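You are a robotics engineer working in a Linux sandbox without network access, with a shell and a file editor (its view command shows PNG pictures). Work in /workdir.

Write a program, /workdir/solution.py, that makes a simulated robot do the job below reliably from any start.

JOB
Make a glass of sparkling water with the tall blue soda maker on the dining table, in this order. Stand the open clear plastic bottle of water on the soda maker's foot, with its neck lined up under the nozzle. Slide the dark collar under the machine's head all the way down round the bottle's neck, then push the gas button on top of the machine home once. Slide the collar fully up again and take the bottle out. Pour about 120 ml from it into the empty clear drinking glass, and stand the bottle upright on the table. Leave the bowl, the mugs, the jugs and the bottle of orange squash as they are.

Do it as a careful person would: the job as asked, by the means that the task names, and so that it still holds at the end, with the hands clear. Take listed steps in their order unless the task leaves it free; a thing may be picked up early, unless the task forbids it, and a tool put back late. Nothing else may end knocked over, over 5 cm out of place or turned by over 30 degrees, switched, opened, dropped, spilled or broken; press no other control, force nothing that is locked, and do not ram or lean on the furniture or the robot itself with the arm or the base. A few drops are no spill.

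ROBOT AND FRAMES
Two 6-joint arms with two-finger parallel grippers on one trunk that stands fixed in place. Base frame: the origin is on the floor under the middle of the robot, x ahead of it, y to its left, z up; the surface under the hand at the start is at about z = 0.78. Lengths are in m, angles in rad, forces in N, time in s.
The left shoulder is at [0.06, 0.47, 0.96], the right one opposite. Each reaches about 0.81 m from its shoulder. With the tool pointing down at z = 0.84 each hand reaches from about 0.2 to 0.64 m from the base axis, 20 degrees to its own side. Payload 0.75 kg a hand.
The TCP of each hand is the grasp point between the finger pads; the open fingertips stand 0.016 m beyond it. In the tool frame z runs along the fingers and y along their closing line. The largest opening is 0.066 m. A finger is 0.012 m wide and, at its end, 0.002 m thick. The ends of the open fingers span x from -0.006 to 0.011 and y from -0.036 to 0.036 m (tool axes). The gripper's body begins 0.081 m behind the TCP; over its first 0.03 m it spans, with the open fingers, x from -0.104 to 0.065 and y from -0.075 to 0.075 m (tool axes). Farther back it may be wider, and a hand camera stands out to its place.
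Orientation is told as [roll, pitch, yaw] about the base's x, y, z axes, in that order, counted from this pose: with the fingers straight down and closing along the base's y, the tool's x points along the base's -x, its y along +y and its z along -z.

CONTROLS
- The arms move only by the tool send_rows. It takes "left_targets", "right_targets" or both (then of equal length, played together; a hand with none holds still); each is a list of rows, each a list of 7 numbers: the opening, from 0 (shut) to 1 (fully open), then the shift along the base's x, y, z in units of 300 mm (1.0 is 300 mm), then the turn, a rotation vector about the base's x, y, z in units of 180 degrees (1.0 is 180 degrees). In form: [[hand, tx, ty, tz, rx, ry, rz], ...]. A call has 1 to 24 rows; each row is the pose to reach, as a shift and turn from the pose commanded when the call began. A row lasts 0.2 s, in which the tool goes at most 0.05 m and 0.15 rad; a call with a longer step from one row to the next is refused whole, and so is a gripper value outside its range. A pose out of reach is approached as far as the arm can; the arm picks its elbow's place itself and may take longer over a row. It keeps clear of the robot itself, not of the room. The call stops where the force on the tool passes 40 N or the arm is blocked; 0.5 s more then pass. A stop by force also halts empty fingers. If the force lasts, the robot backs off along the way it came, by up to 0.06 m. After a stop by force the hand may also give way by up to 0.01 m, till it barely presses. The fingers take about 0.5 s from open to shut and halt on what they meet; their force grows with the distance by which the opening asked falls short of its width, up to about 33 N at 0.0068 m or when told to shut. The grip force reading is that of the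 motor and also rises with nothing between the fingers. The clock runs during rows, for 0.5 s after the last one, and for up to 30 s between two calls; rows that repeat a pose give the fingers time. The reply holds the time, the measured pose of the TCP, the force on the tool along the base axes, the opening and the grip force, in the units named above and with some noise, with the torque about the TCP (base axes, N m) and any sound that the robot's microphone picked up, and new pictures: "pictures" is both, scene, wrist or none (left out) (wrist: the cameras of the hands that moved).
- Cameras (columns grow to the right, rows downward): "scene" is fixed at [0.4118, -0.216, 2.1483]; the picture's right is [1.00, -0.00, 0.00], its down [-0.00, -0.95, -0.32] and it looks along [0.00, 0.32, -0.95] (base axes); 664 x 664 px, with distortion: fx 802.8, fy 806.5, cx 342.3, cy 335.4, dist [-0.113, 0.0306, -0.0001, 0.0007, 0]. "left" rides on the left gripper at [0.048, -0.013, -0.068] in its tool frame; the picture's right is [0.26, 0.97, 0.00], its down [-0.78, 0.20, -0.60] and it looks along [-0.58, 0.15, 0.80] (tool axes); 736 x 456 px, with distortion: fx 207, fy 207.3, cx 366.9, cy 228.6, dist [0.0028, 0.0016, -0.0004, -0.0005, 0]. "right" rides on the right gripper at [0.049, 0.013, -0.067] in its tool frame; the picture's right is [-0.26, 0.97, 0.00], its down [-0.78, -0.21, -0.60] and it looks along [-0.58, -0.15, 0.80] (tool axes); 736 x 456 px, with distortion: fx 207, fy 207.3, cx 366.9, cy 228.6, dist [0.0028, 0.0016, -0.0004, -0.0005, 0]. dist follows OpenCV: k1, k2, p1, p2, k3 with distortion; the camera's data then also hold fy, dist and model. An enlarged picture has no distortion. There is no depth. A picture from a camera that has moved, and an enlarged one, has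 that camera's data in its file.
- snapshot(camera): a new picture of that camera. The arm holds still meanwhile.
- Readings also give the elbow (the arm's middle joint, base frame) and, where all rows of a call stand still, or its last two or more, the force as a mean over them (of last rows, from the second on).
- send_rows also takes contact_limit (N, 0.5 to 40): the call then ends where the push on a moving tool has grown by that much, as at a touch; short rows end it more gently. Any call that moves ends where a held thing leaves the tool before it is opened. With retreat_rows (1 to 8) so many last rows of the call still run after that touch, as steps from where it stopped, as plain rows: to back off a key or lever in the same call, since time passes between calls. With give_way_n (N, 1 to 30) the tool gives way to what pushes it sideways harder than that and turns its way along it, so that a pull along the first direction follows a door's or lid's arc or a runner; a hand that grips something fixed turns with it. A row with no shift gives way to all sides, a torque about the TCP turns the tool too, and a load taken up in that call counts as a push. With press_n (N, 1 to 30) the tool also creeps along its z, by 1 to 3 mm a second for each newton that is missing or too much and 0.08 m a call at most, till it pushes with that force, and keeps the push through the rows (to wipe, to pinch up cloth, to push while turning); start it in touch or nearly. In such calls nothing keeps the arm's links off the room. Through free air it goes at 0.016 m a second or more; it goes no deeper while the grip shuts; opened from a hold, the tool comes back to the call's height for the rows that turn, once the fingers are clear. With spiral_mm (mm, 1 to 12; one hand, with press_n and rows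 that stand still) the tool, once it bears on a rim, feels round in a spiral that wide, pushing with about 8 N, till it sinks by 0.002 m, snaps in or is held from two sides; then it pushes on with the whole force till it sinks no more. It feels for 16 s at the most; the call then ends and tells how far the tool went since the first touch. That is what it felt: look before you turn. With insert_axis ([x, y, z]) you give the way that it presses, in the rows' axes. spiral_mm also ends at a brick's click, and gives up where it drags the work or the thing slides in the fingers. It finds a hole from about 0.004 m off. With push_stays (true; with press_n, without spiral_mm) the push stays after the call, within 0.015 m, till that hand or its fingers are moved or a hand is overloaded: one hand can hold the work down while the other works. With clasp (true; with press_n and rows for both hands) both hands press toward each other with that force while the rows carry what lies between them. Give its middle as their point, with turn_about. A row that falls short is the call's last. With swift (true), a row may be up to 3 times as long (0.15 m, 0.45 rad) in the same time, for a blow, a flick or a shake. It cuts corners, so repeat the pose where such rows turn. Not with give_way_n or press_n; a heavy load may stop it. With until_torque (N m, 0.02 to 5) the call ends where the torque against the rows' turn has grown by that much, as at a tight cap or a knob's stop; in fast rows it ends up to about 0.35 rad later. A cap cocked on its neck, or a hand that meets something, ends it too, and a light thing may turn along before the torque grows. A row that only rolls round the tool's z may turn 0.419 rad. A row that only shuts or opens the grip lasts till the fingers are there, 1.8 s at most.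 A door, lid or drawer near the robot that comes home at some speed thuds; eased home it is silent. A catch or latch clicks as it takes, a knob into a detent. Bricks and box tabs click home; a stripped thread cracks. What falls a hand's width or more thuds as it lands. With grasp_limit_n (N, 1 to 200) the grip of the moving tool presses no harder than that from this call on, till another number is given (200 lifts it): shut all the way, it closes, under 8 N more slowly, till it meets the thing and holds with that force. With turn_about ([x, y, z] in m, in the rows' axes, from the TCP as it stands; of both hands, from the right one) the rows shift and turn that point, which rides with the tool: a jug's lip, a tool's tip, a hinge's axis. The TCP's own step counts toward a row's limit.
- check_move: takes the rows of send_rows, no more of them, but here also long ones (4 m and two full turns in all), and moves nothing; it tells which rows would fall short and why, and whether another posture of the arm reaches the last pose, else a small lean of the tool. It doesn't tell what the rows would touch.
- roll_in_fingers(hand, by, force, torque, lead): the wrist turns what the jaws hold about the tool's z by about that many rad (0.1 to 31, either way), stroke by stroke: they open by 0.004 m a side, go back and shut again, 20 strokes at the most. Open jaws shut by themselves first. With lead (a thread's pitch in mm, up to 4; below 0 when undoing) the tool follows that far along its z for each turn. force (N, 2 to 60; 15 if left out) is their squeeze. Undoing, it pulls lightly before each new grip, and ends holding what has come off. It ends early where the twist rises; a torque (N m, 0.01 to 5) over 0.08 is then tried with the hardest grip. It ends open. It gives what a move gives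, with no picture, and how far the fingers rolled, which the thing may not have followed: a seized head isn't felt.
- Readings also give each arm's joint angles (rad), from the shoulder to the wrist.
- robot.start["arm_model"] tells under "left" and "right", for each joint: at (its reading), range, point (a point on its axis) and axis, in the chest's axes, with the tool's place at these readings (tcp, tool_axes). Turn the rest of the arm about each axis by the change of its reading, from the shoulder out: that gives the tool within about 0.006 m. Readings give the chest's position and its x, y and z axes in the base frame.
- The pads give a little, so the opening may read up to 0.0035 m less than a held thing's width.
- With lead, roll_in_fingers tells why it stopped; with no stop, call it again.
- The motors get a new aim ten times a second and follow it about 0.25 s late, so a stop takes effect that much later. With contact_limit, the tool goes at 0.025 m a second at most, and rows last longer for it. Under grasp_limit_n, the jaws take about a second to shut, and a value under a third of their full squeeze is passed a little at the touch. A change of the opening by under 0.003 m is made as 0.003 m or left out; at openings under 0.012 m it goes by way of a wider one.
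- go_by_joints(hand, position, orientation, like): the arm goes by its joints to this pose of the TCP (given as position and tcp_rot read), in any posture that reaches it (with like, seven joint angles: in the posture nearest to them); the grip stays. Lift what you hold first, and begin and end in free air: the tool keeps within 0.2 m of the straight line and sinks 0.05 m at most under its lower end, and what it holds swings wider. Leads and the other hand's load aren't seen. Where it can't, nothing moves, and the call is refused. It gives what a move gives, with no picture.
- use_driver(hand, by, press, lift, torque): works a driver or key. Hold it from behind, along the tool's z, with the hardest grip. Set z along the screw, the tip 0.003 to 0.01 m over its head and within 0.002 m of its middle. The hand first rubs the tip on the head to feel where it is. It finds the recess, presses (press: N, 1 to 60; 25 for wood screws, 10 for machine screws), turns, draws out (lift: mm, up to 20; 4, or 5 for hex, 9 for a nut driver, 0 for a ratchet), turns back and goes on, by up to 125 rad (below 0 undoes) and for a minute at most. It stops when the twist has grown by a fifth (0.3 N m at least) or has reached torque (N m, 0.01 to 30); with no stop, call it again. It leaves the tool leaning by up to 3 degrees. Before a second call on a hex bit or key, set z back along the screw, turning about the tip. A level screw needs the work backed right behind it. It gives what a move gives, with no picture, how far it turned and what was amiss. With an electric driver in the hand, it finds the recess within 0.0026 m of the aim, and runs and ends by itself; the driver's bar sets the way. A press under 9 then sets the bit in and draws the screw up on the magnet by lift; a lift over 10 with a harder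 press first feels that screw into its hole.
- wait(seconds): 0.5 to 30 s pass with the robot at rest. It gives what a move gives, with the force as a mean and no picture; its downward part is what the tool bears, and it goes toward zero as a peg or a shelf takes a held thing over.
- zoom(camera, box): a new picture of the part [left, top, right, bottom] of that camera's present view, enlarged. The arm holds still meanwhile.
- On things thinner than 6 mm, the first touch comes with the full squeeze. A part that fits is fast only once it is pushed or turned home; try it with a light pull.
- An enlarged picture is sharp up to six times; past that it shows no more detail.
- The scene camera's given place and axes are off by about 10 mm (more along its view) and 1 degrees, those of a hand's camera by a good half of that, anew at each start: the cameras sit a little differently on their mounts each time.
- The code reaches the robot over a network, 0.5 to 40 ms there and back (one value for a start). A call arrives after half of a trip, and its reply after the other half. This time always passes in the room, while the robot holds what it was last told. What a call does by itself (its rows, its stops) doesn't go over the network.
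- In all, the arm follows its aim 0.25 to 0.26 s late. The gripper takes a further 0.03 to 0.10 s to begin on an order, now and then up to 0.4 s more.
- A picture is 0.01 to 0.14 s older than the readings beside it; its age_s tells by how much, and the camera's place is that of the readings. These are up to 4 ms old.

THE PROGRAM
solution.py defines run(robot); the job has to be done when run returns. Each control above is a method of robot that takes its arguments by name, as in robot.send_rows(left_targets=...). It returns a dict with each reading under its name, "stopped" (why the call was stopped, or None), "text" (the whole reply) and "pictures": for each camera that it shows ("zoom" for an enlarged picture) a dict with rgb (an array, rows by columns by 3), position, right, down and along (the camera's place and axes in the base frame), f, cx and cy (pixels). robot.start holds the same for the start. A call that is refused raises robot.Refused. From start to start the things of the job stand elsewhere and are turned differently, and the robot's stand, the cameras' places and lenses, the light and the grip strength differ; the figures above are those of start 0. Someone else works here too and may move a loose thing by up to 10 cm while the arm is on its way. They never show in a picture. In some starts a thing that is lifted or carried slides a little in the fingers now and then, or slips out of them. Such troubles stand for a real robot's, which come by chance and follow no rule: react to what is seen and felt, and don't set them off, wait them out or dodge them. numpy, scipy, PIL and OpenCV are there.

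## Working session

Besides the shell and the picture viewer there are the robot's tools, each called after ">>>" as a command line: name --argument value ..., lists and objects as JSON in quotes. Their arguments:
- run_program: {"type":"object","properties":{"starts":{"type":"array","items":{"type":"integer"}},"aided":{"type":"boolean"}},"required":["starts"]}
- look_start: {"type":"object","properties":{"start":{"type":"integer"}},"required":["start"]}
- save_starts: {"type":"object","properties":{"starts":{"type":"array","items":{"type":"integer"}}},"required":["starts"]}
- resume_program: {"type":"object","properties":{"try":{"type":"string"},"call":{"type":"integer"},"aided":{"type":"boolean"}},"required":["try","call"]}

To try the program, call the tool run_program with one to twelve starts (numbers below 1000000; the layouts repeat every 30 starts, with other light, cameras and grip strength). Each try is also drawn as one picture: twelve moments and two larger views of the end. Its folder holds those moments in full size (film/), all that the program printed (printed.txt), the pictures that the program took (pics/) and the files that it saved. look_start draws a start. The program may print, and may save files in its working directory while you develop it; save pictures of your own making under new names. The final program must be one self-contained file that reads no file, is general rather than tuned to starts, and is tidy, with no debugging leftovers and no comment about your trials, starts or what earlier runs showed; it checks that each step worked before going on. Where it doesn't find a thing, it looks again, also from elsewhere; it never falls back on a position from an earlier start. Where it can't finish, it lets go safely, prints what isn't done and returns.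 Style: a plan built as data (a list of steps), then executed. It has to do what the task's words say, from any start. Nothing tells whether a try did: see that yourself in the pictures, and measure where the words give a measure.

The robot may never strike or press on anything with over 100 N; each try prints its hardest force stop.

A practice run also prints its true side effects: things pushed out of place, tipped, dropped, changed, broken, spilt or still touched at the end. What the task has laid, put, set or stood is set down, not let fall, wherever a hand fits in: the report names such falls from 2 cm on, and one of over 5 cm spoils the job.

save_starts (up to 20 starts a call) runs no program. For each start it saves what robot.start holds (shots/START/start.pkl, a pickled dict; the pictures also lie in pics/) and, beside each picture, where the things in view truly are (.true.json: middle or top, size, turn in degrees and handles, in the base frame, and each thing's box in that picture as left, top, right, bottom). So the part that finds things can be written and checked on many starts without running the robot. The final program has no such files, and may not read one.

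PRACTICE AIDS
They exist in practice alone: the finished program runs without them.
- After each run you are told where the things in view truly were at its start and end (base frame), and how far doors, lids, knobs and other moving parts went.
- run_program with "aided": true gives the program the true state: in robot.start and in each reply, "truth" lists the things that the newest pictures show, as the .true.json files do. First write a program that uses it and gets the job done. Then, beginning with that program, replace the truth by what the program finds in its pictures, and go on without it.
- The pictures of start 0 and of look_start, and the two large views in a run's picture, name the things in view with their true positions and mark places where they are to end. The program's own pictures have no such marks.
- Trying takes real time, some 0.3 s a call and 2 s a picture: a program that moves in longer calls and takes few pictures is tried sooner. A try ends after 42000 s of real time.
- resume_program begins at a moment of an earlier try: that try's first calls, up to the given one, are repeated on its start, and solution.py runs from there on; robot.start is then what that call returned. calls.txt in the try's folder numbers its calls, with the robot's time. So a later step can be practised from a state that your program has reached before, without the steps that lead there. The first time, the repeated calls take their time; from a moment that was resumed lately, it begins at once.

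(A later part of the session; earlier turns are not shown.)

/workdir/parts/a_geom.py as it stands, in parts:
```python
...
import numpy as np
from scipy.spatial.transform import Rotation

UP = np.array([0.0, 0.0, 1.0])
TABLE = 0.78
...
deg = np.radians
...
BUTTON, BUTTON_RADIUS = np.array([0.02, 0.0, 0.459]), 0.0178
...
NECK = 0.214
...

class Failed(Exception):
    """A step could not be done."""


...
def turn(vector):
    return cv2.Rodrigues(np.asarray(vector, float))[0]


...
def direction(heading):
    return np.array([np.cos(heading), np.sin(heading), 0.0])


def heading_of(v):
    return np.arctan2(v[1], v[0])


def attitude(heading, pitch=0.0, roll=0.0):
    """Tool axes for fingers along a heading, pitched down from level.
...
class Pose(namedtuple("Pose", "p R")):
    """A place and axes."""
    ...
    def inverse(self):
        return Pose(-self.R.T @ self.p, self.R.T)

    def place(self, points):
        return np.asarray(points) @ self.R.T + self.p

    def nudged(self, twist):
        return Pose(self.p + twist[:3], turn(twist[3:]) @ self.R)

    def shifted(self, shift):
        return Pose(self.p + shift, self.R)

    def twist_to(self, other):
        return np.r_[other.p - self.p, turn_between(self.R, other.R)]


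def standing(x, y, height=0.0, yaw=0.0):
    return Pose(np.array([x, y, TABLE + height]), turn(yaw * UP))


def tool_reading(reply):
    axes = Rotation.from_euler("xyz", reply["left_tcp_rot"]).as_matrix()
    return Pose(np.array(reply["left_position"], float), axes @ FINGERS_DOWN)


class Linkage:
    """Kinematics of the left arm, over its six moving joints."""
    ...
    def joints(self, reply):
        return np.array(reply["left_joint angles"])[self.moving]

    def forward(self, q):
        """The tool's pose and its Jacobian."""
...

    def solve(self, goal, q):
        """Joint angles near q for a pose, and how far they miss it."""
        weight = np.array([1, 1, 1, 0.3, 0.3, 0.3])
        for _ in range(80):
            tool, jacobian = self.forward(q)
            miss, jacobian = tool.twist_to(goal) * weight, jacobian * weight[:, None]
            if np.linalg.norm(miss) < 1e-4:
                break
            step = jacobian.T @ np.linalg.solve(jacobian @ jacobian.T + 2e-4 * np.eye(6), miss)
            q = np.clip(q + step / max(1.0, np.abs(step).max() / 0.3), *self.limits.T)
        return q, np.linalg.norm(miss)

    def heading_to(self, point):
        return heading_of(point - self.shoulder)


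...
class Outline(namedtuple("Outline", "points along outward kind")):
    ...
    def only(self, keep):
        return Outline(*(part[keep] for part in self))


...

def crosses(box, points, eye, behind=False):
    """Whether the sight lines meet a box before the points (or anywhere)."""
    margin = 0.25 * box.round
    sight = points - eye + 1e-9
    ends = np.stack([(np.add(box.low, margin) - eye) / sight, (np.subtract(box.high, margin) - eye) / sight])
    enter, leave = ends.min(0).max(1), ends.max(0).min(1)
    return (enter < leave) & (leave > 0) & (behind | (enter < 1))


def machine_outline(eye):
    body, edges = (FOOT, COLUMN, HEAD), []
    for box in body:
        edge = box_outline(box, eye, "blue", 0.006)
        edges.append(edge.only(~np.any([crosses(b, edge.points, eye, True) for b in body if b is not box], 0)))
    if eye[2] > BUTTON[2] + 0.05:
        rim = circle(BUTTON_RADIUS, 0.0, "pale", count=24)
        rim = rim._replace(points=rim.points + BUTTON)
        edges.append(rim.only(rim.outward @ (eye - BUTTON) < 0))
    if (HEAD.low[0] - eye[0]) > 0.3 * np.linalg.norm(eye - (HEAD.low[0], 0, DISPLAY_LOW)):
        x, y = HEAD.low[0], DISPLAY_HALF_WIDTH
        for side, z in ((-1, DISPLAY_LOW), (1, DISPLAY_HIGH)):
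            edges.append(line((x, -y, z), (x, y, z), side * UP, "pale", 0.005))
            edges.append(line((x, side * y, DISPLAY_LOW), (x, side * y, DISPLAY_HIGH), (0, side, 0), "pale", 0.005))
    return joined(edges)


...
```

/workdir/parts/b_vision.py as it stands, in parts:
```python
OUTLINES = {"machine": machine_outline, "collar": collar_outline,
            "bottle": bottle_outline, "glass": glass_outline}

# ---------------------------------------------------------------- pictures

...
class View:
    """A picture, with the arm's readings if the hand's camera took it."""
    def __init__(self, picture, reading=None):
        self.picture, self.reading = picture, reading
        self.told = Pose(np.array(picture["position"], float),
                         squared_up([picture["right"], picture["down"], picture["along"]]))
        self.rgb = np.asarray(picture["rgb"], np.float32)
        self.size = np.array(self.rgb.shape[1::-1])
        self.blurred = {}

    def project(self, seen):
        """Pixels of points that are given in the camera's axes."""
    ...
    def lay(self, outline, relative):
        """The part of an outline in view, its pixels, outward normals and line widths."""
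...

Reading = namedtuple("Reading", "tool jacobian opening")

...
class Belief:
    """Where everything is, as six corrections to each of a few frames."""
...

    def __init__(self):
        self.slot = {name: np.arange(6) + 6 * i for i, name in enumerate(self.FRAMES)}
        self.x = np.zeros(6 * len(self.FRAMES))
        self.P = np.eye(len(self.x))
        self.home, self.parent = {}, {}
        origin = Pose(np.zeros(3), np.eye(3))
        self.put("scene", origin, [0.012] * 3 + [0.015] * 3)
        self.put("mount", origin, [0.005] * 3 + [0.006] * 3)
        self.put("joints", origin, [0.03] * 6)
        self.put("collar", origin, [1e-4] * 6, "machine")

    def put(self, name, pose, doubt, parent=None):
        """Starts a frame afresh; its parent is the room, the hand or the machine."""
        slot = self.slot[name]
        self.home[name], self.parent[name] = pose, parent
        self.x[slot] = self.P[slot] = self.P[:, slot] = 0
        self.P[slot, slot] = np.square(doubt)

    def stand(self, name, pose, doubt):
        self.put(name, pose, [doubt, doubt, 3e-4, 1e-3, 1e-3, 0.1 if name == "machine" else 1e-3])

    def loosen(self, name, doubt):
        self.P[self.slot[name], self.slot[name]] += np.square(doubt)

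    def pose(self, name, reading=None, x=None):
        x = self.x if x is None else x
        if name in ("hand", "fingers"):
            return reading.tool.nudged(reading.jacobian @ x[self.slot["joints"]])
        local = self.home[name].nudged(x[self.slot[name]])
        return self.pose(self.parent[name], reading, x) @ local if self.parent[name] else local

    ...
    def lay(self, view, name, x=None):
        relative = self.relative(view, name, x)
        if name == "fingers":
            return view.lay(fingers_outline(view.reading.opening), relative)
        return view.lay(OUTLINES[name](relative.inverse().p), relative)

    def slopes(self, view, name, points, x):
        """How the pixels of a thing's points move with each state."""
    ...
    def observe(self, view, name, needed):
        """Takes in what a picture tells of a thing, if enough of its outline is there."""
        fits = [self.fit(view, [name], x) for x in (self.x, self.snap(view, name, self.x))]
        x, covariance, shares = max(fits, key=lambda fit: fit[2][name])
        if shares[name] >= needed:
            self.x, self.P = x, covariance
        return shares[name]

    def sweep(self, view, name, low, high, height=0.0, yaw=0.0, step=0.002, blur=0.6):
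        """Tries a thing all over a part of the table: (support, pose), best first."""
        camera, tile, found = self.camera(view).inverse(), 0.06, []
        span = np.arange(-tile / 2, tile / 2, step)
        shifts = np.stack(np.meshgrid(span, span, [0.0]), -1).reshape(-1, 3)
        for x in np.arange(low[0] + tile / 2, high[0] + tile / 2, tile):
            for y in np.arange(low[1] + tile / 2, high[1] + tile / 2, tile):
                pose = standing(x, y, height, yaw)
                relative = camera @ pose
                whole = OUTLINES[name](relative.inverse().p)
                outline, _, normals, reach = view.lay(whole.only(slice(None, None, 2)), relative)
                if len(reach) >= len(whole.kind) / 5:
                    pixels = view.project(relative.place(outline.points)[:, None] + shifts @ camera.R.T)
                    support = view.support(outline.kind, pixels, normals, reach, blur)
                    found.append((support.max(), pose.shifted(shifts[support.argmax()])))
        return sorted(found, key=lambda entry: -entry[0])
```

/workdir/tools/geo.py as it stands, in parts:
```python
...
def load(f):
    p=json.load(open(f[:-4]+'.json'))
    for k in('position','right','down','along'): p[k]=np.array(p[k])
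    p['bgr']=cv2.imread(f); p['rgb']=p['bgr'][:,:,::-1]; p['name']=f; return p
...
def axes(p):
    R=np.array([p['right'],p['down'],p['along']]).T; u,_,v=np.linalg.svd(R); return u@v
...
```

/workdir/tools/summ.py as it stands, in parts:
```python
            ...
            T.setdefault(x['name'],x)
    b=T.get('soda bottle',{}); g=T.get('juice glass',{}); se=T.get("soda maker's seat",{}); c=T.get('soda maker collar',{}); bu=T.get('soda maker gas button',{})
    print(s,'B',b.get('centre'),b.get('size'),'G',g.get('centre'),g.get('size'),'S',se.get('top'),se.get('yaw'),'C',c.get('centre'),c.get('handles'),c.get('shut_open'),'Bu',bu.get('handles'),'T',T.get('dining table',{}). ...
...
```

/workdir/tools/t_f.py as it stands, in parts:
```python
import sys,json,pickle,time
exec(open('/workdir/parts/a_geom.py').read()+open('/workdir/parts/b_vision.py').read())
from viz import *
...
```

```bash
cd /workdir; python3 - <<'E'
s=open('parts/a_geom.py').read()
s=s.replace("from scipy.spatial.transform import Rotation","from scipy.spatial import ConvexHull\nfrom scipy.spatial.transform import Rotation")
s=s.replace('''

class Failed(''','''FINGER_HULL = ConvexHull([(-0.001, -0.001, 0.017), (0.009, -0.001, 0.017), (0.011, 0.003, 0.016),
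                          (-0.028, 0.005, -0.06), (-0.028, 0.036, -0.06),
                          (0.026, 0.005, -0.06), (0.027, 0.036, -0.06)]).equations


class Failed(''')
old=s[s.index("def crosses("):s.index("def machine_outline")]
s=s.replace(old,'''def crosses(planes, points, eye, reach=1.0):
    """Whether the sight lines meet a convex body, up to reach times the points' distance."""
    start, rate = planes[:, :3] @ eye + planes[:, 3], (points - eye) @ planes[:, :3].T + 1e-12
    enter = np.where(rate < 0, -start / rate, 0).max(1)
    leave = np.where(rate > 0, -start / rate, reach).min(1)
    return np.maximum(enter, 0) < np.minimum(leave, reach)


def box_planes(box):
    margin = 0.25 * box.round
    return np.r_[np.c_[-np.eye(3), np.add(box.low, margin)], np.c_[np.eye(3), np.subtract(margin, box.high)]]


def behind_fingers(points, eye, opening):
    """Whether a finger hides these points; all is given in tool axes."""
    pad = np.array([0, opening / 2, 0])
    return np.any([crosses(FINGER_HULL, points * mirror - pad, eye * mirror - pad)
                   for mirror in ((1, 1, 1), (1, -1, 1))], axis=0)


''')
s=s.replace('''        edges.append(edge.only(~np.any([crosses(b, edge.points, eye, True) for b in body if b is not box], 0)))
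''','''        covered = [crosses(box_planes(other), edge.points, eye, 9.0) for other in body if other is not box]
        edges.append(edge.only(~np.any(covered, axis=0)))
''')
old=s[s.index("    def solve(self"):s.index("    def heading_to")]
s=s.replace(old,'''    def solve(self, goal, q, in_plane=False):
        """Joint angles near q for a pose, and how far they miss it.

        In plane, the forearm is not rolled and the tool's heading is left free.
        """
        weight = np.array([1, 1, 1, 0.3, 0.3, 0 if in_plane else 0.3])
        used = np.array([1, 1, 1, 0 if in_plane else 1, 1, 1])
        for _ in range(80):
            tool, jacobian = self.forward(q)
            if in_plane:
                veer = heading_of(tool.R[:, 2]) - heading_of(goal.R[:, 2])
                goal = Pose(goal.p, turn(veer * UP) @ goal.R)
            miss, jacobian = tool.twist_to(goal) * weight, jacobian * weight[:, None] * used
            if np.linalg.norm(miss) < 1e-4:
                break
            step = jacobian.T @ np.linalg.solve(jacobian @ jacobian.T + 2e-4 * np.eye(6), miss)
            q = np.clip(q + step / max(1.0, np.abs(step).max() / 0.3), *self.limits.T)
        return q, np.linalg.norm(miss)

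''')
open('parts/a_geom.py','w').write(s)
s=open('parts/b_vision.py').read()
s=s.replace('''        return view.lay(OUTLINES[name](relative.inverse().p), relative)

    def slopes''','''        return view.lay(self.unhidden(view, OUTLINES[name](relative.inverse().p), relative), relative)

    def unhidden(self, view, outline, relative):
        if view.reading is None:
            return outline
        mount = self.pose("hand", view.reading).inverse() @ self.camera(view)
        return outline.only(~behind_fingers((mount @ relative).place(outline.points), mount.p, view.reading.opening))

    def slopes''')
s=s.replace('''        if name in ("hand", "fingers"):
            return reading.tool.nudged(reading.jacobian @ x[self.slot["joints"]])
''','''        if name in ("hand", "fingers"):
            return self.links.forward(reading.joints + x[self.slot["joints"]])[0]
''')
s=s.replace('Reading = namedtuple("Reading", "tool jacobian opening")','Reading = namedtuple("Reading", "tool joints opening")')
s=s.replace("    def __init__(self):\n        self.slot","    def __init__(self, links):\n        self.links = links\n        self.slot")
old=s[s.index("    def sweep("):]
s=s.replace(old,'''    def sweep(self, view, name, low, high, height=0.0, yaw=0.0, step=0.002, blur=0.6):
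        """Tries a thing all over a part of the table: (support, pose), best first."""
        camera, found = self.camera(view).inverse(), []
        tiles = np.ceil(np.subtract(high, low) / 0.06).astype(int)
        size = np.subtract(high, low) / tiles
        shifts = np.stack(np.meshgrid(*(np.arange(-s / 2, s / 2, step) for s in size), [0.0]), -1).reshape(-1, 3)
        for tile in np.ndindex(*tiles):
            pose = standing(*(low + (np.array(tile) + 0.5) * size), height, yaw)
            relative = camera @ pose
            whole = OUTLINES[name](relative.inverse().p).only(slice(None, None, 2))
            outline, _, normals, reach = view.lay(self.unhidden(view, whole, relative), relative)
            if len(reach) >= 0.3 * len(whole.kind):
                pixels = view.project(relative.place(outline.points)[:, None] + shifts @ camera.R.T)
                support = view.support(outline.kind, pixels, normals, reach, blur)
                found.append((support.max(), pose.shifted(shifts[support.argmax()])))
        return sorted(found, key=lambda entry: -entry[0])
''')
open('parts/b_vision.py','w').write(s)
E
python3 - <<'E'
import pickle,time
exec(open('/workdir/parts/a_geom.py').read())
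L=pickle.load(open('/workdir/runs/007_start6/log.pkl','rb')); r=pickle.load(open('/workdir/shots/6/start.pkl','rb')); r['arm_model']=L['model']; K=Linkage(r)
for l in L['log'][::12]:
    t=K.forward(K.joints(l['r']))[0]; print((t.twist_to(tool_reading(l['r']))*1000).round(1),K.joints(l['r']))
t0=time.time()
for i in range(1000): K.forward(K.rest)
print(time.time()-t0); print(K.forward(np.array([0,-.6,2.5,0,-.55,0])))
print(l['r']['text'])
E
```

```text
[ 0.2 -0.1  0.6  1.3 -0.3  0.7] [ 2.000e-03 -5.830e-01  2.505e+00  7.000e-03 -5.590e-01 -3.000e-03]
[ 0.1  0.2  0.  -0.9  0.3  0.2] [ 0.229 -0.087  2.618 -0.185 -0.97   0.101]
[ 0.3  0.   0.2 -0.2 -2.2  1.1] [ 0.176 -0.087  2.62  -0.176 -0.963  0.101]
[ 0.4  0.  -0.  -0.1 -0.6 -0.5] [ 0.204 -0.049  2.62  -0.173 -0.963  0.103]
[ 0.3  0.1  0.5 -0.2 -1.   1. ] [ 0.208 -0.119  2.62  -0.171 -0.965  0.096]
[ 0.   0.1 -0.3 -0.7  0.7  0. ] [ 0.204 -0.089  2.651 -0.173 -0.967  0.101]
[ 0.5 -0.2 -0.1  1.2  0.4  0.1] [ 0.206 -0.089  2.592 -0.169 -0.972  0.098]
[-0.3  0.1  0.1 -0.2 -0.8  0.6] [ 0.208 -0.087  2.616 -0.147 -0.965  0.101]
[ 0.  -0.1  0.1  0.9  0.4 -0.6] [ 0.202 -0.087  2.618 -0.211 -0.96   0.106]
[ 0.2  0.   0.4 -0.1 -1.5 -0.8] [ 0.204 -0.087  2.618 -0.171 -0.935  0.099]
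[ 0.3 -0.6  0.5  0.6 -2.1 -1.4] [ 0.201 -0.087  2.62  -0.178 -1.     0.105]
[ 0.2 -0.7  0.1 -0.7 -1.  -1.5] [ 0.202 -0.087  2.62  -0.18  -0.965  0.131]
[ 0.2 -0.6 -0.4  0.1  1.  -1.2] [ 0.202 -0.087  2.618 -0.18  -0.967  0.079]
0.08211541175842285
(Pose(p=array([0.41844234, 0.47007388, 1.18812425]), R=array([[ 2.19665650e-01,  8.68394478e-05,  9.75575212e-01],
       [-8.69069242e-04,  9.99999617e-01,  1.06670654e-04],
       [-9.75574829e-01, -8.71274289e-04,  2.19665642e-01]])), array([[-2.61222348e-05,  2.28024250e-01, -5.31888664e-02,
         2.09217258e-05,  4.38468779e-02,  1.10969531e-06],
       [-3.58442340e-01, -6.83980271e-06,  1.59545028e-06,
         1.04451155e-01, -1.84740670e-05,  1.73988249e-04],
       [-0.00000000e+00, -3.58442341e-01, -4.78714379e-01,
         4.63941617e-05, -1.94834470e-01, -5.03105698e-06],
       [ 0.00000000e+00,  2.99959443e-05,  2.99959443e-05,
        -9.46277312e-01, -3.53285424e-06, -9.75750619e-01],
       [ 0.00000000e+00,  1.00000000e+00,  1.00000000e+00,
         4.59153713e-05,  9.99999995e-01, -1.05972059e-04],
       [-1.00000000e+00,  0.00000000e+00,  7.72548822e-20,
         3.23356223e-01, -9.56143519e-05, -2.18885172e-01]]))
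clock: 139.6
left_position: [0.4488, 0.3599, 1.0179]
left_tcp_rot: [1.522, -1.548, -1.873]
left_ft_force: [-1.8, -0.3, 0.8]
left_ft_torque: [-0.05, -0.13, 0.0]
left_opening: 0.066
left_grasp_force: 0.0
left_joint angles: [0.202, -0.087, 0.0, 2.618, -0.18, -0.967, 0.079]
left_elbow: [0.0931, 0.4628, 1.2641]
right_position: [0.4192, -0.4701, 1.1843]
right_tcp_rot: [-3.14, -1.353, -3.14]
right_ft_force: [0.6, -0.5, 0.3]
right_ft_torque: [-0.01, -0.01, -0.03]
right_opening: 0.017
right_grasp_force: 0.1
right_joint angles: [-0.005, -0.593, 0.0, 2.508, -0.017, -0.562, 0.016]
right_elbow: [-0.058, -0.4689, 1.242]
left joints allow a turn about the tool's z of: [3.142, -2.967]
chest position: [-0.0, 0.0001, 0.9601]
chest axes: [[1.0, 0.0, 0.0], [0.0, 1.0, 0.0], [0.0, 0.0, 1.0]]
```

```bash
cd /workdir; python3 - <<'E'
s=open('parts/b_vision.py').read()
s=s.replace('''reading.joints + x[self.slot["joints"]])[0]
''','''reading.joints + x[self.slot["joints"]])[0] @ reading.rest
''')
s=s.replace('"tool joints opening"','"tool joints rest opening"')
open('parts/b_vision.py','w').write(s)
E
cat > parts/c_arm.py <<'E'


# ---------------------------------------------------------------- the arm

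class Halted(Failed):
    """A move ended before its goal."""


class Arm:
    """Moves the left hand to true poses, allowing for sag and for the readings' errors."""

    def __init__(self, robot, links, belief):
        self.robot, self.links, self.belief = robot, links, belief
        self.grip, self.reading = 1.0, None
        self.note(robot.start)
        self.aim = self.reading.joints

    def note(self, reply):
        tool, joints = tool_reading(reply), self.links.joints(reply)
        if self.reading is not None:
            moved = np.abs(joints - self.reading.joints).max()
            self.belief.loosen("joints", min(0.001 + 0.03 * moved, 0.015))
        rest = self.links.forward(joints)[0].inverse() @ tool
        self.reply, self.reading = reply, Reading(tool, joints, rest, reply["left_opening"])

    @property
    def pose(self):
        return self.belief.pose("hand", self.reading)

    @property
    def joints(self):
        return self.reading.joints + self.belief.x[self.belief.slot["joints"]]

    def solve(self, goal, q, in_plane):
        q, miss = self.links.solve(goal @ self.reading.rest.inverse(), q, in_plane)
        if miss > 0.003:
            raise Failed("a place is out of reach")
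        return q

    def play(self, aims, **options):
        """Sends one row for each set of joint angles."""
        for first in range(0, len(aims), 20):
            batch, origin = aims[first:first + 20], self.links.forward(self.aim)[0]
            twists = [origin.twist_to(self.links.forward(q)[0]) for q in batch]
            rows = [[self.grip, *map(float, np.r_[t[:3] / 0.3, t[3:] / np.pi])] for t in twists]
            self.note(self.robot.send_rows(left_targets=rows, **options))
            self.aim = batch[-1]
            if self.reply["stopped"] or "out of reach" in self.reply["text"]:
                self.aim = self.reading.joints
                raise Halted(self.reply["stopped"] or "a place is out of reach")

    def travel(self, path, pace, **options):
        """Follows a path of true joint angles at up to pace per row, easing in and out."""
        path = np.array(path) + (self.aim - self.joints)
        poses = [self.links.forward(q)[0] for q in path]
        twists = np.array([a.twist_to(b) for a, b in zip(poses, poses[1:])])
        cost = np.maximum(np.linalg.norm(twists[:, :3], axis=1), np.linalg.norm(twists[:, 3:], axis=1) / 3.3)
        cost = np.r_[0, np.cumsum(cost + 1e-9)]
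        steps = np.arange(int(cost[-1] / pace) + 2)
        speeds = np.minimum(1, 0.5 * (1 + np.minimum(steps, steps[::-1])))
        marks = np.cumsum(speeds) / speeds.sum() * cost[-1]
        self.play(np.column_stack([np.interp(marks, cost, joint) for joint in path.T]), **options)

    def swing(self, q, pace=0.035):
        self.travel(np.linspace(self.joints, q, 30), pace)

    def move(self, goal, pace=0.025, in_plane=True, **options):
        """Goes straight to a pose."""
        start, path = self.pose, [self.joints]
        twist = start.twist_to(goal)
        count = 1 + int(max(np.linalg.norm(twist[:3]) / 0.02, np.linalg.norm(twist[3:]) / 0.08))
        for part in np.arange(1, count + 1) / count:
            path.append(self.solve(start.nudged(part * twist), path[-1], in_plane))
        self.travel(path, pace, **options)

    def settle(self, goal, within=0.001, in_plane=True, tries=5):
        """Takes out what sag and friction leave of the way to a pose."""
        for _ in range(tries):
            miss = self.pose.twist_to(self.links.forward(self.solve(goal, self.joints, in_plane))[0] @ self.reading.rest)
            if np.linalg.norm(miss[:3]) < within and np.linalg.norm(miss[3:]) < 8 * within:
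                break
            self.move(goal, 0.015, in_plane)

    def glide(self, goal, stride=0.025, in_plane=True):
        """Goes straight to a pose in short strides, each of which corrects the last."""
        start = self.pose
        twist = start.twist_to(goal)
        count = 1 + int(np.linalg.norm(twist[:3]) / stride)
        for part in np.arange(1, count + 1) / count:
            self.move(start.nudged(part * twist), 0.015, in_plane)

    def set_grip(self, grip, **options):
        self.grip = grip
        self.play([self.aim] * 4, **options)

    def wait(self, seconds):
        self.note(self.robot.wait(seconds=seconds))

    def level(self, point, pitch=0.0, roll=0.0):
        """The hand at a point, with the fingers pointing away from the shoulder."""
        return Pose(np.array(point, float), attitude(self.links.heading_to(point), pitch, roll))

    def short_of(self, pose, distance):
        return pose.shifted(-distance * direction(heading_of(pose.R[:, 2])))
E
cat > parts/dev_log.py <<'E'


# ---- DEV
import pickle, copy, time
LOG = []
TRUTH = {}
STD = ('left_', 'right_', 'chest', 'clock', 'left joints', 'right joints')
class Spy:
    def __init__(s, robot):
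        s._r = robot; s.start = robot.start; s.Refused = robot.Refused; s.n = 0; s.t = 0; s._truth(robot.start)
    def _truth(s, r):
        for t in r.get('truth', []) or []: TRUTH[t['name']] = dict(t, n=s.n)
    def __getattr__(s, k):
        f = getattr(s._r, k)
        def g(**kw):
            r = f(**kw); s.n += 1; s._truth(r); s.t = r.get('clock', s.t)
            if k in ('send_rows', 'wait', 'go_by_joints'):
                extra = [l for l in r['text'].split('\n') if l.strip() and not l.startswith(STD)]
                if extra or r['stopped']: print('   #', s.n, r['stopped'], extra)
                LOG.append(dict(k=k, n=s.n, kw=kw, r={a: b for a, b in r.items() if a not in ('pictures', 'text')}))
            return r
        return g
def packed(view):
    p = dict(view.picture); p['rgb'] = cv2.imencode('.png', np.ascontiguousarray(p['rgb']))[1]
    return p, view.reading and (tuple(view.reading.tool), view.reading.joints, tuple(view.reading.rest), view.reading.opening)
def state(b): return dict(x=b.x.copy(), P=b.P.copy(), home={k: tuple(v) for k, v in b.home.items()}, parent=dict(b.parent))
def keep(job, view, tag):
    LOG.append(dict(k='view', n=job.robot.n, tag=tag, view=packed(view), state=state(job.belief), truth=copy.deepcopy(TRUTH)))
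def mm(v): return np.round(np.asarray(v) * 1000, 1).tolist()
def dg(v): return np.round(np.degrees(v), 1).tolist()
def report(job, tag, goal=None):
    a = job.arm; r = a.reply; m = job.belief.pose('machine')
    o = f"{job.robot.n} t{job.robot.t:.0f} {tag}: hand {mm(m.inverse().place(a.pose.p))}"
    if goal is not None:
        t = goal.twist_to(a.pose); o += f" miss {mm(t[:3])} {dg(t[3:])}"
    print(o, 'lag', dg(a.aim - a.reading.joints), 'F', np.round(r.get('left_mean force', r['left_ft_force'])).tolist(), 'op', r['left_opening'], r['left_grasp_force'])
def versus(job):
    b = job.belief; m = b.pose('machine'); o = '     '
    seat = TRUTH.get("soda maker's seat")
    if seat:
        org = np.array(seat['top']) - [0, 0, .015]
        for n, tn, off in (('bottle', 'soda bottle', .114 - NECK), ('glass', 'juice glass', .0475)):
            if n in b.home and tn in TRUTH:
                p = m.inverse() @ b.pose(n, job.arm.reading); t = TRUTH[tn]
                o += f" {n} true {mm(t['centre'] - org)} tilt {t['tilt']}{'' if t['n'] == job.robot.n else ' (old)'} err {mm(p.place([0, 0, off]) - (t['centre'] - org))} est tilt {dg(np.arccos(p.R[2, 2]))};"
        c = TRUTH.get('soda maker collar'); o += f" collar {c and c['now']} est {-b.pose('collar').p[2] + TABLE:.4f}; m {mm(m.p - org)[:2]} {dg(heading_of(m.R[:, 0]))}"
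    print(o, 'dq', dg(b.x[b.slot['joints']]))
def save(robot):
    pickle.dump(dict(log=LOG, start={k: v for k, v in robot.start.items() if k != 'pictures'}), open('log.pkl', 'wb'))
    print('\n' * 1500)
E
cat > parts/test1.py <<'E'


class Job:
    def __init__(self, robot):
        self.robot = robot
        self.links = Linkage(robot.start); self.belief = Belief(self.links); self.arm = Arm(robot, self.links, self.belief)
    def hand_view(self):
        return View(self.robot.snapshot(camera='left')['pictures']['left'], self.arm.reading)
    def look(self, *names):
        v = self.hand_view(); keep(self, v, names)
        sh = {n: round(self.belief.observe(v, n, .3), 2) for n in names}
        print('   look', self.robot.n, sh); versus(self); return v
    def shots(self, scene=False):
        if scene: self.robot.snapshot(camera='scene')

def body(job):
    robot, B, A = job.robot, job.belief, job.arm
    v = View(robot.start['pictures']['left'], A.reading); keep(job, v, ('fingers',)); print('fingers', B.observe(v, 'fingers', .3))
    v = View(robot.start['pictures']['scene']); keep(job, v, ('scene',))
    B.stand('machine', B.sweep(v, 'machine', (.42, -.3), (.8, .6), step=.01, blur=3)[0][1], .03); B.observe(v, 'machine', .3)
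    m = B.pose('machine')
    B.stand('bottle', B.sweep(v, 'bottle', (.3, -.3), (m.p[0] + .02, .5), NECK)[0][1], .005); B.observe(v, 'bottle', .3)
    B.stand('glass', B.sweep(v, 'glass', (.3, .2), (m.p[0] - .02, .6))[0][1], .005); B.observe(v, 'glass', .3)
    versus(job)
    M = lambda *p: B.pose('machine').place(p)
    sh = job.links.shoulder
    def polar(h, r, z): return A.level(np.r_[(sh + r * direction(h))[:2], z])
    seed = lambda h: np.array([-h, -.3, 2.5, 0, -.7, 0])
    hm = job.links.heading_to(m.p)
    g = polar(hm, .36, 1.12); A.swing(A.solve(g, seed(hm), True)); report(job, 'up', g); job.look('machine')
    neck = lambda: A.level(B.pose('bottle').p)
    hb = job.links.heading_to(neck().p)
    A.swing(A.solve(polar(hb, .34, 1.12), seed(hb), True)); job.look('machine')
    g = A.short_of(neck(), .16); A.move(g); A.settle(g, .003); report(job, 'off', g); B.loosen('bottle', [.003, .003, 0, 0, 0, 0]); job.look('machine', 'bottle')
    g = A.short_of(neck(), .07); A.move(g); report(job, 'near0', g); A.settle(g); report(job, 'near', g); job.look('machine', 'bottle')
    g = neck(); A.glide(g); report(job, 'at0', g); A.settle(g); report(job, 'at', g); job.look('machine', 'bottle')
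    A.set_grip(0); report(job, 'shut', g); job.look('machine', 'bottle')
    B.put('bottle', A.pose.inverse() @ B.pose('bottle'), [.002, .002, .002, 1e-3, .02, .02], 'hand')
    g = g.shifted(.045 * UP); A.move(g, .012); B.loosen('joints', .015); report(job, 'lift0', g); job.look('machine', 'bottle'); A.settle(g, .003); report(job, 'lift', g); job.look('machine', 'bottle')
    def carry(p):
        "hand pose that puts the bottle upright with its neck at p"
        held = A.pose.inverse() @ B.pose('bottle', A.reading)
        h = A.level(p); up = h.R @ held.R[:, 2]; R = turn(np.cross(up, UP)) @ h.R
        return Pose(p - R @ held.p, R)
    gate = lambda dist, z: carry(M(*(-dist * direction(deg(10)) + (NECK + z) * UP)))
    g = gate(.14, .045); A.move(g, .015); report(job, 'gate0', g); A.settle(g, .003); job.look('machine', 'bottle')
    g = gate(.06, .03); A.glide(g); A.settle(g, .002); report(job, 'gate1', g); job.look('machine', 'bottle')
    g = gate(.045, .021); A.settle(g); report(job, 'gate2', g); job.look('machine', 'bottle')
    g = gate(0, .021); A.glide(g, .016); report(job, 'in0', g); A.settle(g); report(job, 'in', g); job.look('machine', 'bottle')
    for z in (.018, .014, .012):
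        g = gate(0, z); A.move(g, .005); report(job, 'down', g)
    job.look('machine', 'bottle'); job.shots(True)
    A.set_grip(1); report(job, 'open', g); B.loosen('joints', .015)
    B.stand('bottle', Pose(M(0, 0, NECK + .015), np.eye(3)), .005); job.look('machine', 'bottle')
    g = A.short_of(A.level(M(0, 0, NECK + .015)), .06); A.glide(g); report(job, 'out', g); job.look('machine', 'bottle')
    g = A.short_of(g, .10); A.move(g); job.look('machine', 'bottle')
    tab = lambda s=0: A.level(M(-.062, 0, .3415 - s), 0, deg(90))
    g = A.short_of(tab(), .10); A.move(g); A.settle(g, .003); report(job, 'tab off', g); job.look('machine', 'collar')
    A.set_grip(.55)
    g = A.short_of(tab(), .04); A.move(g); A.settle(g); report(job, 'tab near', g); job.look('machine', 'collar')
    g = tab(); A.glide(g, .015); A.settle(g); report(job, 'tab', g); job.look('machine', 'collar')
    A.set_grip(0); report(job, 'tab shut', g); job.look()
    def slide(a, b):
        for s in np.linspace(a, b, 6)[1:]:
            g = tab(s); A.move(g, .01); report(job, 'slide', g)
        job.look()
    slide(0, .1); job.shots(True)
    A.set_grip(.55); report(job, 'tab open')
    g = A.short_of(tab(.095), .09); A.move(g); B.put('collar', Pose(-.095 * UP, np.eye(3)), [1e-4, 1e-4, .01, 1e-4, 1e-4, 1e-4], 'machine'); job.look('machine', 'collar', 'bottle')
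    btn = lambda up: A.level(M(*BUTTON) + up * UP, deg(27))
    g = A.level(M(-.17, .08, .40)); A.move(g); job.look('machine'); A.set_grip(0)
    g = A.short_of(btn(.04), .14); A.swing(A.solve(g, A.joints, True)); A.settle(g, .003); report(job, 'btn off', g); job.look('machine')
    tip = lambda up: Pose(btn(up).p - btn(up).R @ [.0075, 0, .016], btn(up).R)
    g = tip(.025); A.move(g); A.settle(g, .002); report(job, 'btn over', g); job.look('machine')
    for up in (.015, .005, -.002, -.006, -.008, -.008):
        g = tip(up); A.move(g, .006); report(job, 'press', g); job.look(); print(TRUTH.get('soda maker gas button'))
    job.shots(True)
    g = tip(.04); A.move(g); report(job, 'btn up', g); job.look()
    g = A.short_of(btn(.04), .14); A.move(g); job.look('machine')
    A.set_grip(.55)
    g = A.short_of(tab(0), .12); A.swing(A.solve(g, np.r_[A.joints[:4], -.5, deg(90)], True)); job.look('machine')
    g = A.short_of(tab(.095), .04); A.move(g); A.settle(g); job.look('machine', 'collar')
    g = tab(.095); A.glide(g, .015); A.settle(g); report(job, 'tab', g); A.set_grip(0); report(job, 'tab shut', g)
    slide(.095, -.005)
    A.set_grip(.55); g = A.short_of(tab(0), .10); A.move(g); B.put('collar', Pose(0 * UP, np.eye(3)), [1e-4, 1e-4, .01, 1e-4, 1e-4, 1e-4], 'machine'); job.look('machine', 'collar', 'bottle')

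def run(robot):
    robot = Spy(robot)
    try: body(Job(robot))
    except Exception:
        import traceback; print(traceback.format_exc())
    save(robot)
E
cat parts/a_geom.py parts/b_vision.py parts/c_arm.py parts/dev_log.py parts/test1.py > solution.py; python3 -c "
import solution as S,pickle,numpy as np
r=pickle.load(open('shots/0/start.pkl','rb')); K=S.Linkage(r)
for roll in(0,1.57): print(K.solve(S.Pose(np.array([.5,.3,1.1]),S.attitude(0,0,roll)),np.array([.3,-.3,2.5,0,-.7,0]),True))
print(K.solve(S.Pose(np.array([.6,.2,1.26]),S.attitude(0,.47,0)),np.array([.3,-.3,2.5,0,-.7,0]),True))"
```

```text
(array([ 3.69099794e-01, -1.26125822e-01,  2.27980593e+00,  0.00000000e+00,
       -5.82192193e-01, -7.97664123e-04]), np.float64(8.618295927544179e-05))
(array([ 0.36903399, -0.12575368,  2.27974819,  0.        , -0.5832371 ,
       -1.5706411 ]), np.float64(5.3799050188789835e-05))
(array([ 4.64003265e-01,  3.29134738e-01,  8.08701862e-01,  0.00000000e+00,
        9.03698163e-01, -8.00425977e-04]), np.float64(2.5478767572794586e-05))
```

```bash
cd /workdir; sed -i 's/-.5, deg(90)\], True/-.5, -deg(90)], True/' parts/test1.py; cat parts/a_geom.py parts/b_vision.py parts/c_arm.py parts/dev_log.py parts/test1.py > solution.py
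```

```text
(no output)
```

>>> run_program --starts '[0]' --aided true

```text
start 0: the program ran to its end; ended at 115 s after 114 calls; force stops 0; side effects: none; picture: runs/008_start0/film.png
truly, at the start (base frame, m): soda bottle middle [0.362, -0.013, 0.894], turned 2.0 degrees; soda maker's seat top [0.59, 0.2, 0.795], turned -90.0 degrees; soda maker collar middle [0.585, 0.2, 1.15], slid to 0.0006 (shut 0.0, open 0.095); soda maker gas button middle [0.61, 0.2, 1.236], slid to -0.0 (shut 0.0, open 0.004); juice glass middle [0.521, 0.448, 0.828], turned 114.0 degrees; dining table top [0.44, -0.08, 0.78], turned 90.0 degrees
truly, at the end (base frame, m): soda bottle middle [0.595, 0.207, 0.91], turned 28.0 degrees; soda maker collar middle [0.584, 0.199, 1.071], slid to 0.0794 (shut 0.0, open 0.095); soda maker gas button middle [0.609, 0.198, 1.236], slid to -0.0 (shut 0.0, open 0.004); juice glass middle [0.521, 0.448, 0.828], turned 114.0 degrees; dining table top [0.44, -0.08, 0.78], turned 90.0 degrees; soda maker middle [0.624, 0.198, 1.006], turned -91.0 degrees
truly, parts that move: soda maker collar slides from 0 (shut) to 95 (open) mm: 0.6 at the start, 0.6 to 79.4 on the way, 79.4 at the end; soda maker gas button slides from 0 (shut) to 4 (open) mm: -0 at the start, -0 to 4 on the way, -0 at the end
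10: the arm can't take that pose from this posture; short by 0.004 m and 0.035 rad)"]
Traceback (most recent call last):
  File "solution.py", line 798, in run
    try: body(Job(robot))
         ~~~~^^^^^^^^^^^^
  File "solution.py", line 790, in body
    g = A.short_of(tab(0), .12); A.swing(A.solve(g, np.r_[A.joints[:4], -.5, -deg(90)], True)); job.look('machine')
                                 ~~~~~~~^^^^^^^^^^^^^^^^^^^^^^^^^^^^^^^^^^^^^^^^^^^^^^^^^^^^^^
  File "solution.py", line 620, in swing
    self.travel(np.linspace(self.joints, q, 30), pace)
    ~~~~~~~~~~~^^^^^^^^^^^^^^^^^^^^^^^^^^^^^^^^^^^^^^^
  File "solution.py", line 617, in travel
    self.play(np.column_stack([np.interp(marks, cost, joint) for joint in path.T]), **options)
    ~~~~~~~~~^^^^^^^^^^^^^^^^^^^^^^^^^^^^^^^^^^^^^^^^^^^^^^^^^^^^^^^^^^^^^^^^^^^^^^^^^^^^^^^^^
  File "solution.py", line 605, in play
    raise Halted(self.reply["stopped"] or "a place is out of reach")
<run_path>.Halted: a place is out of reach
```

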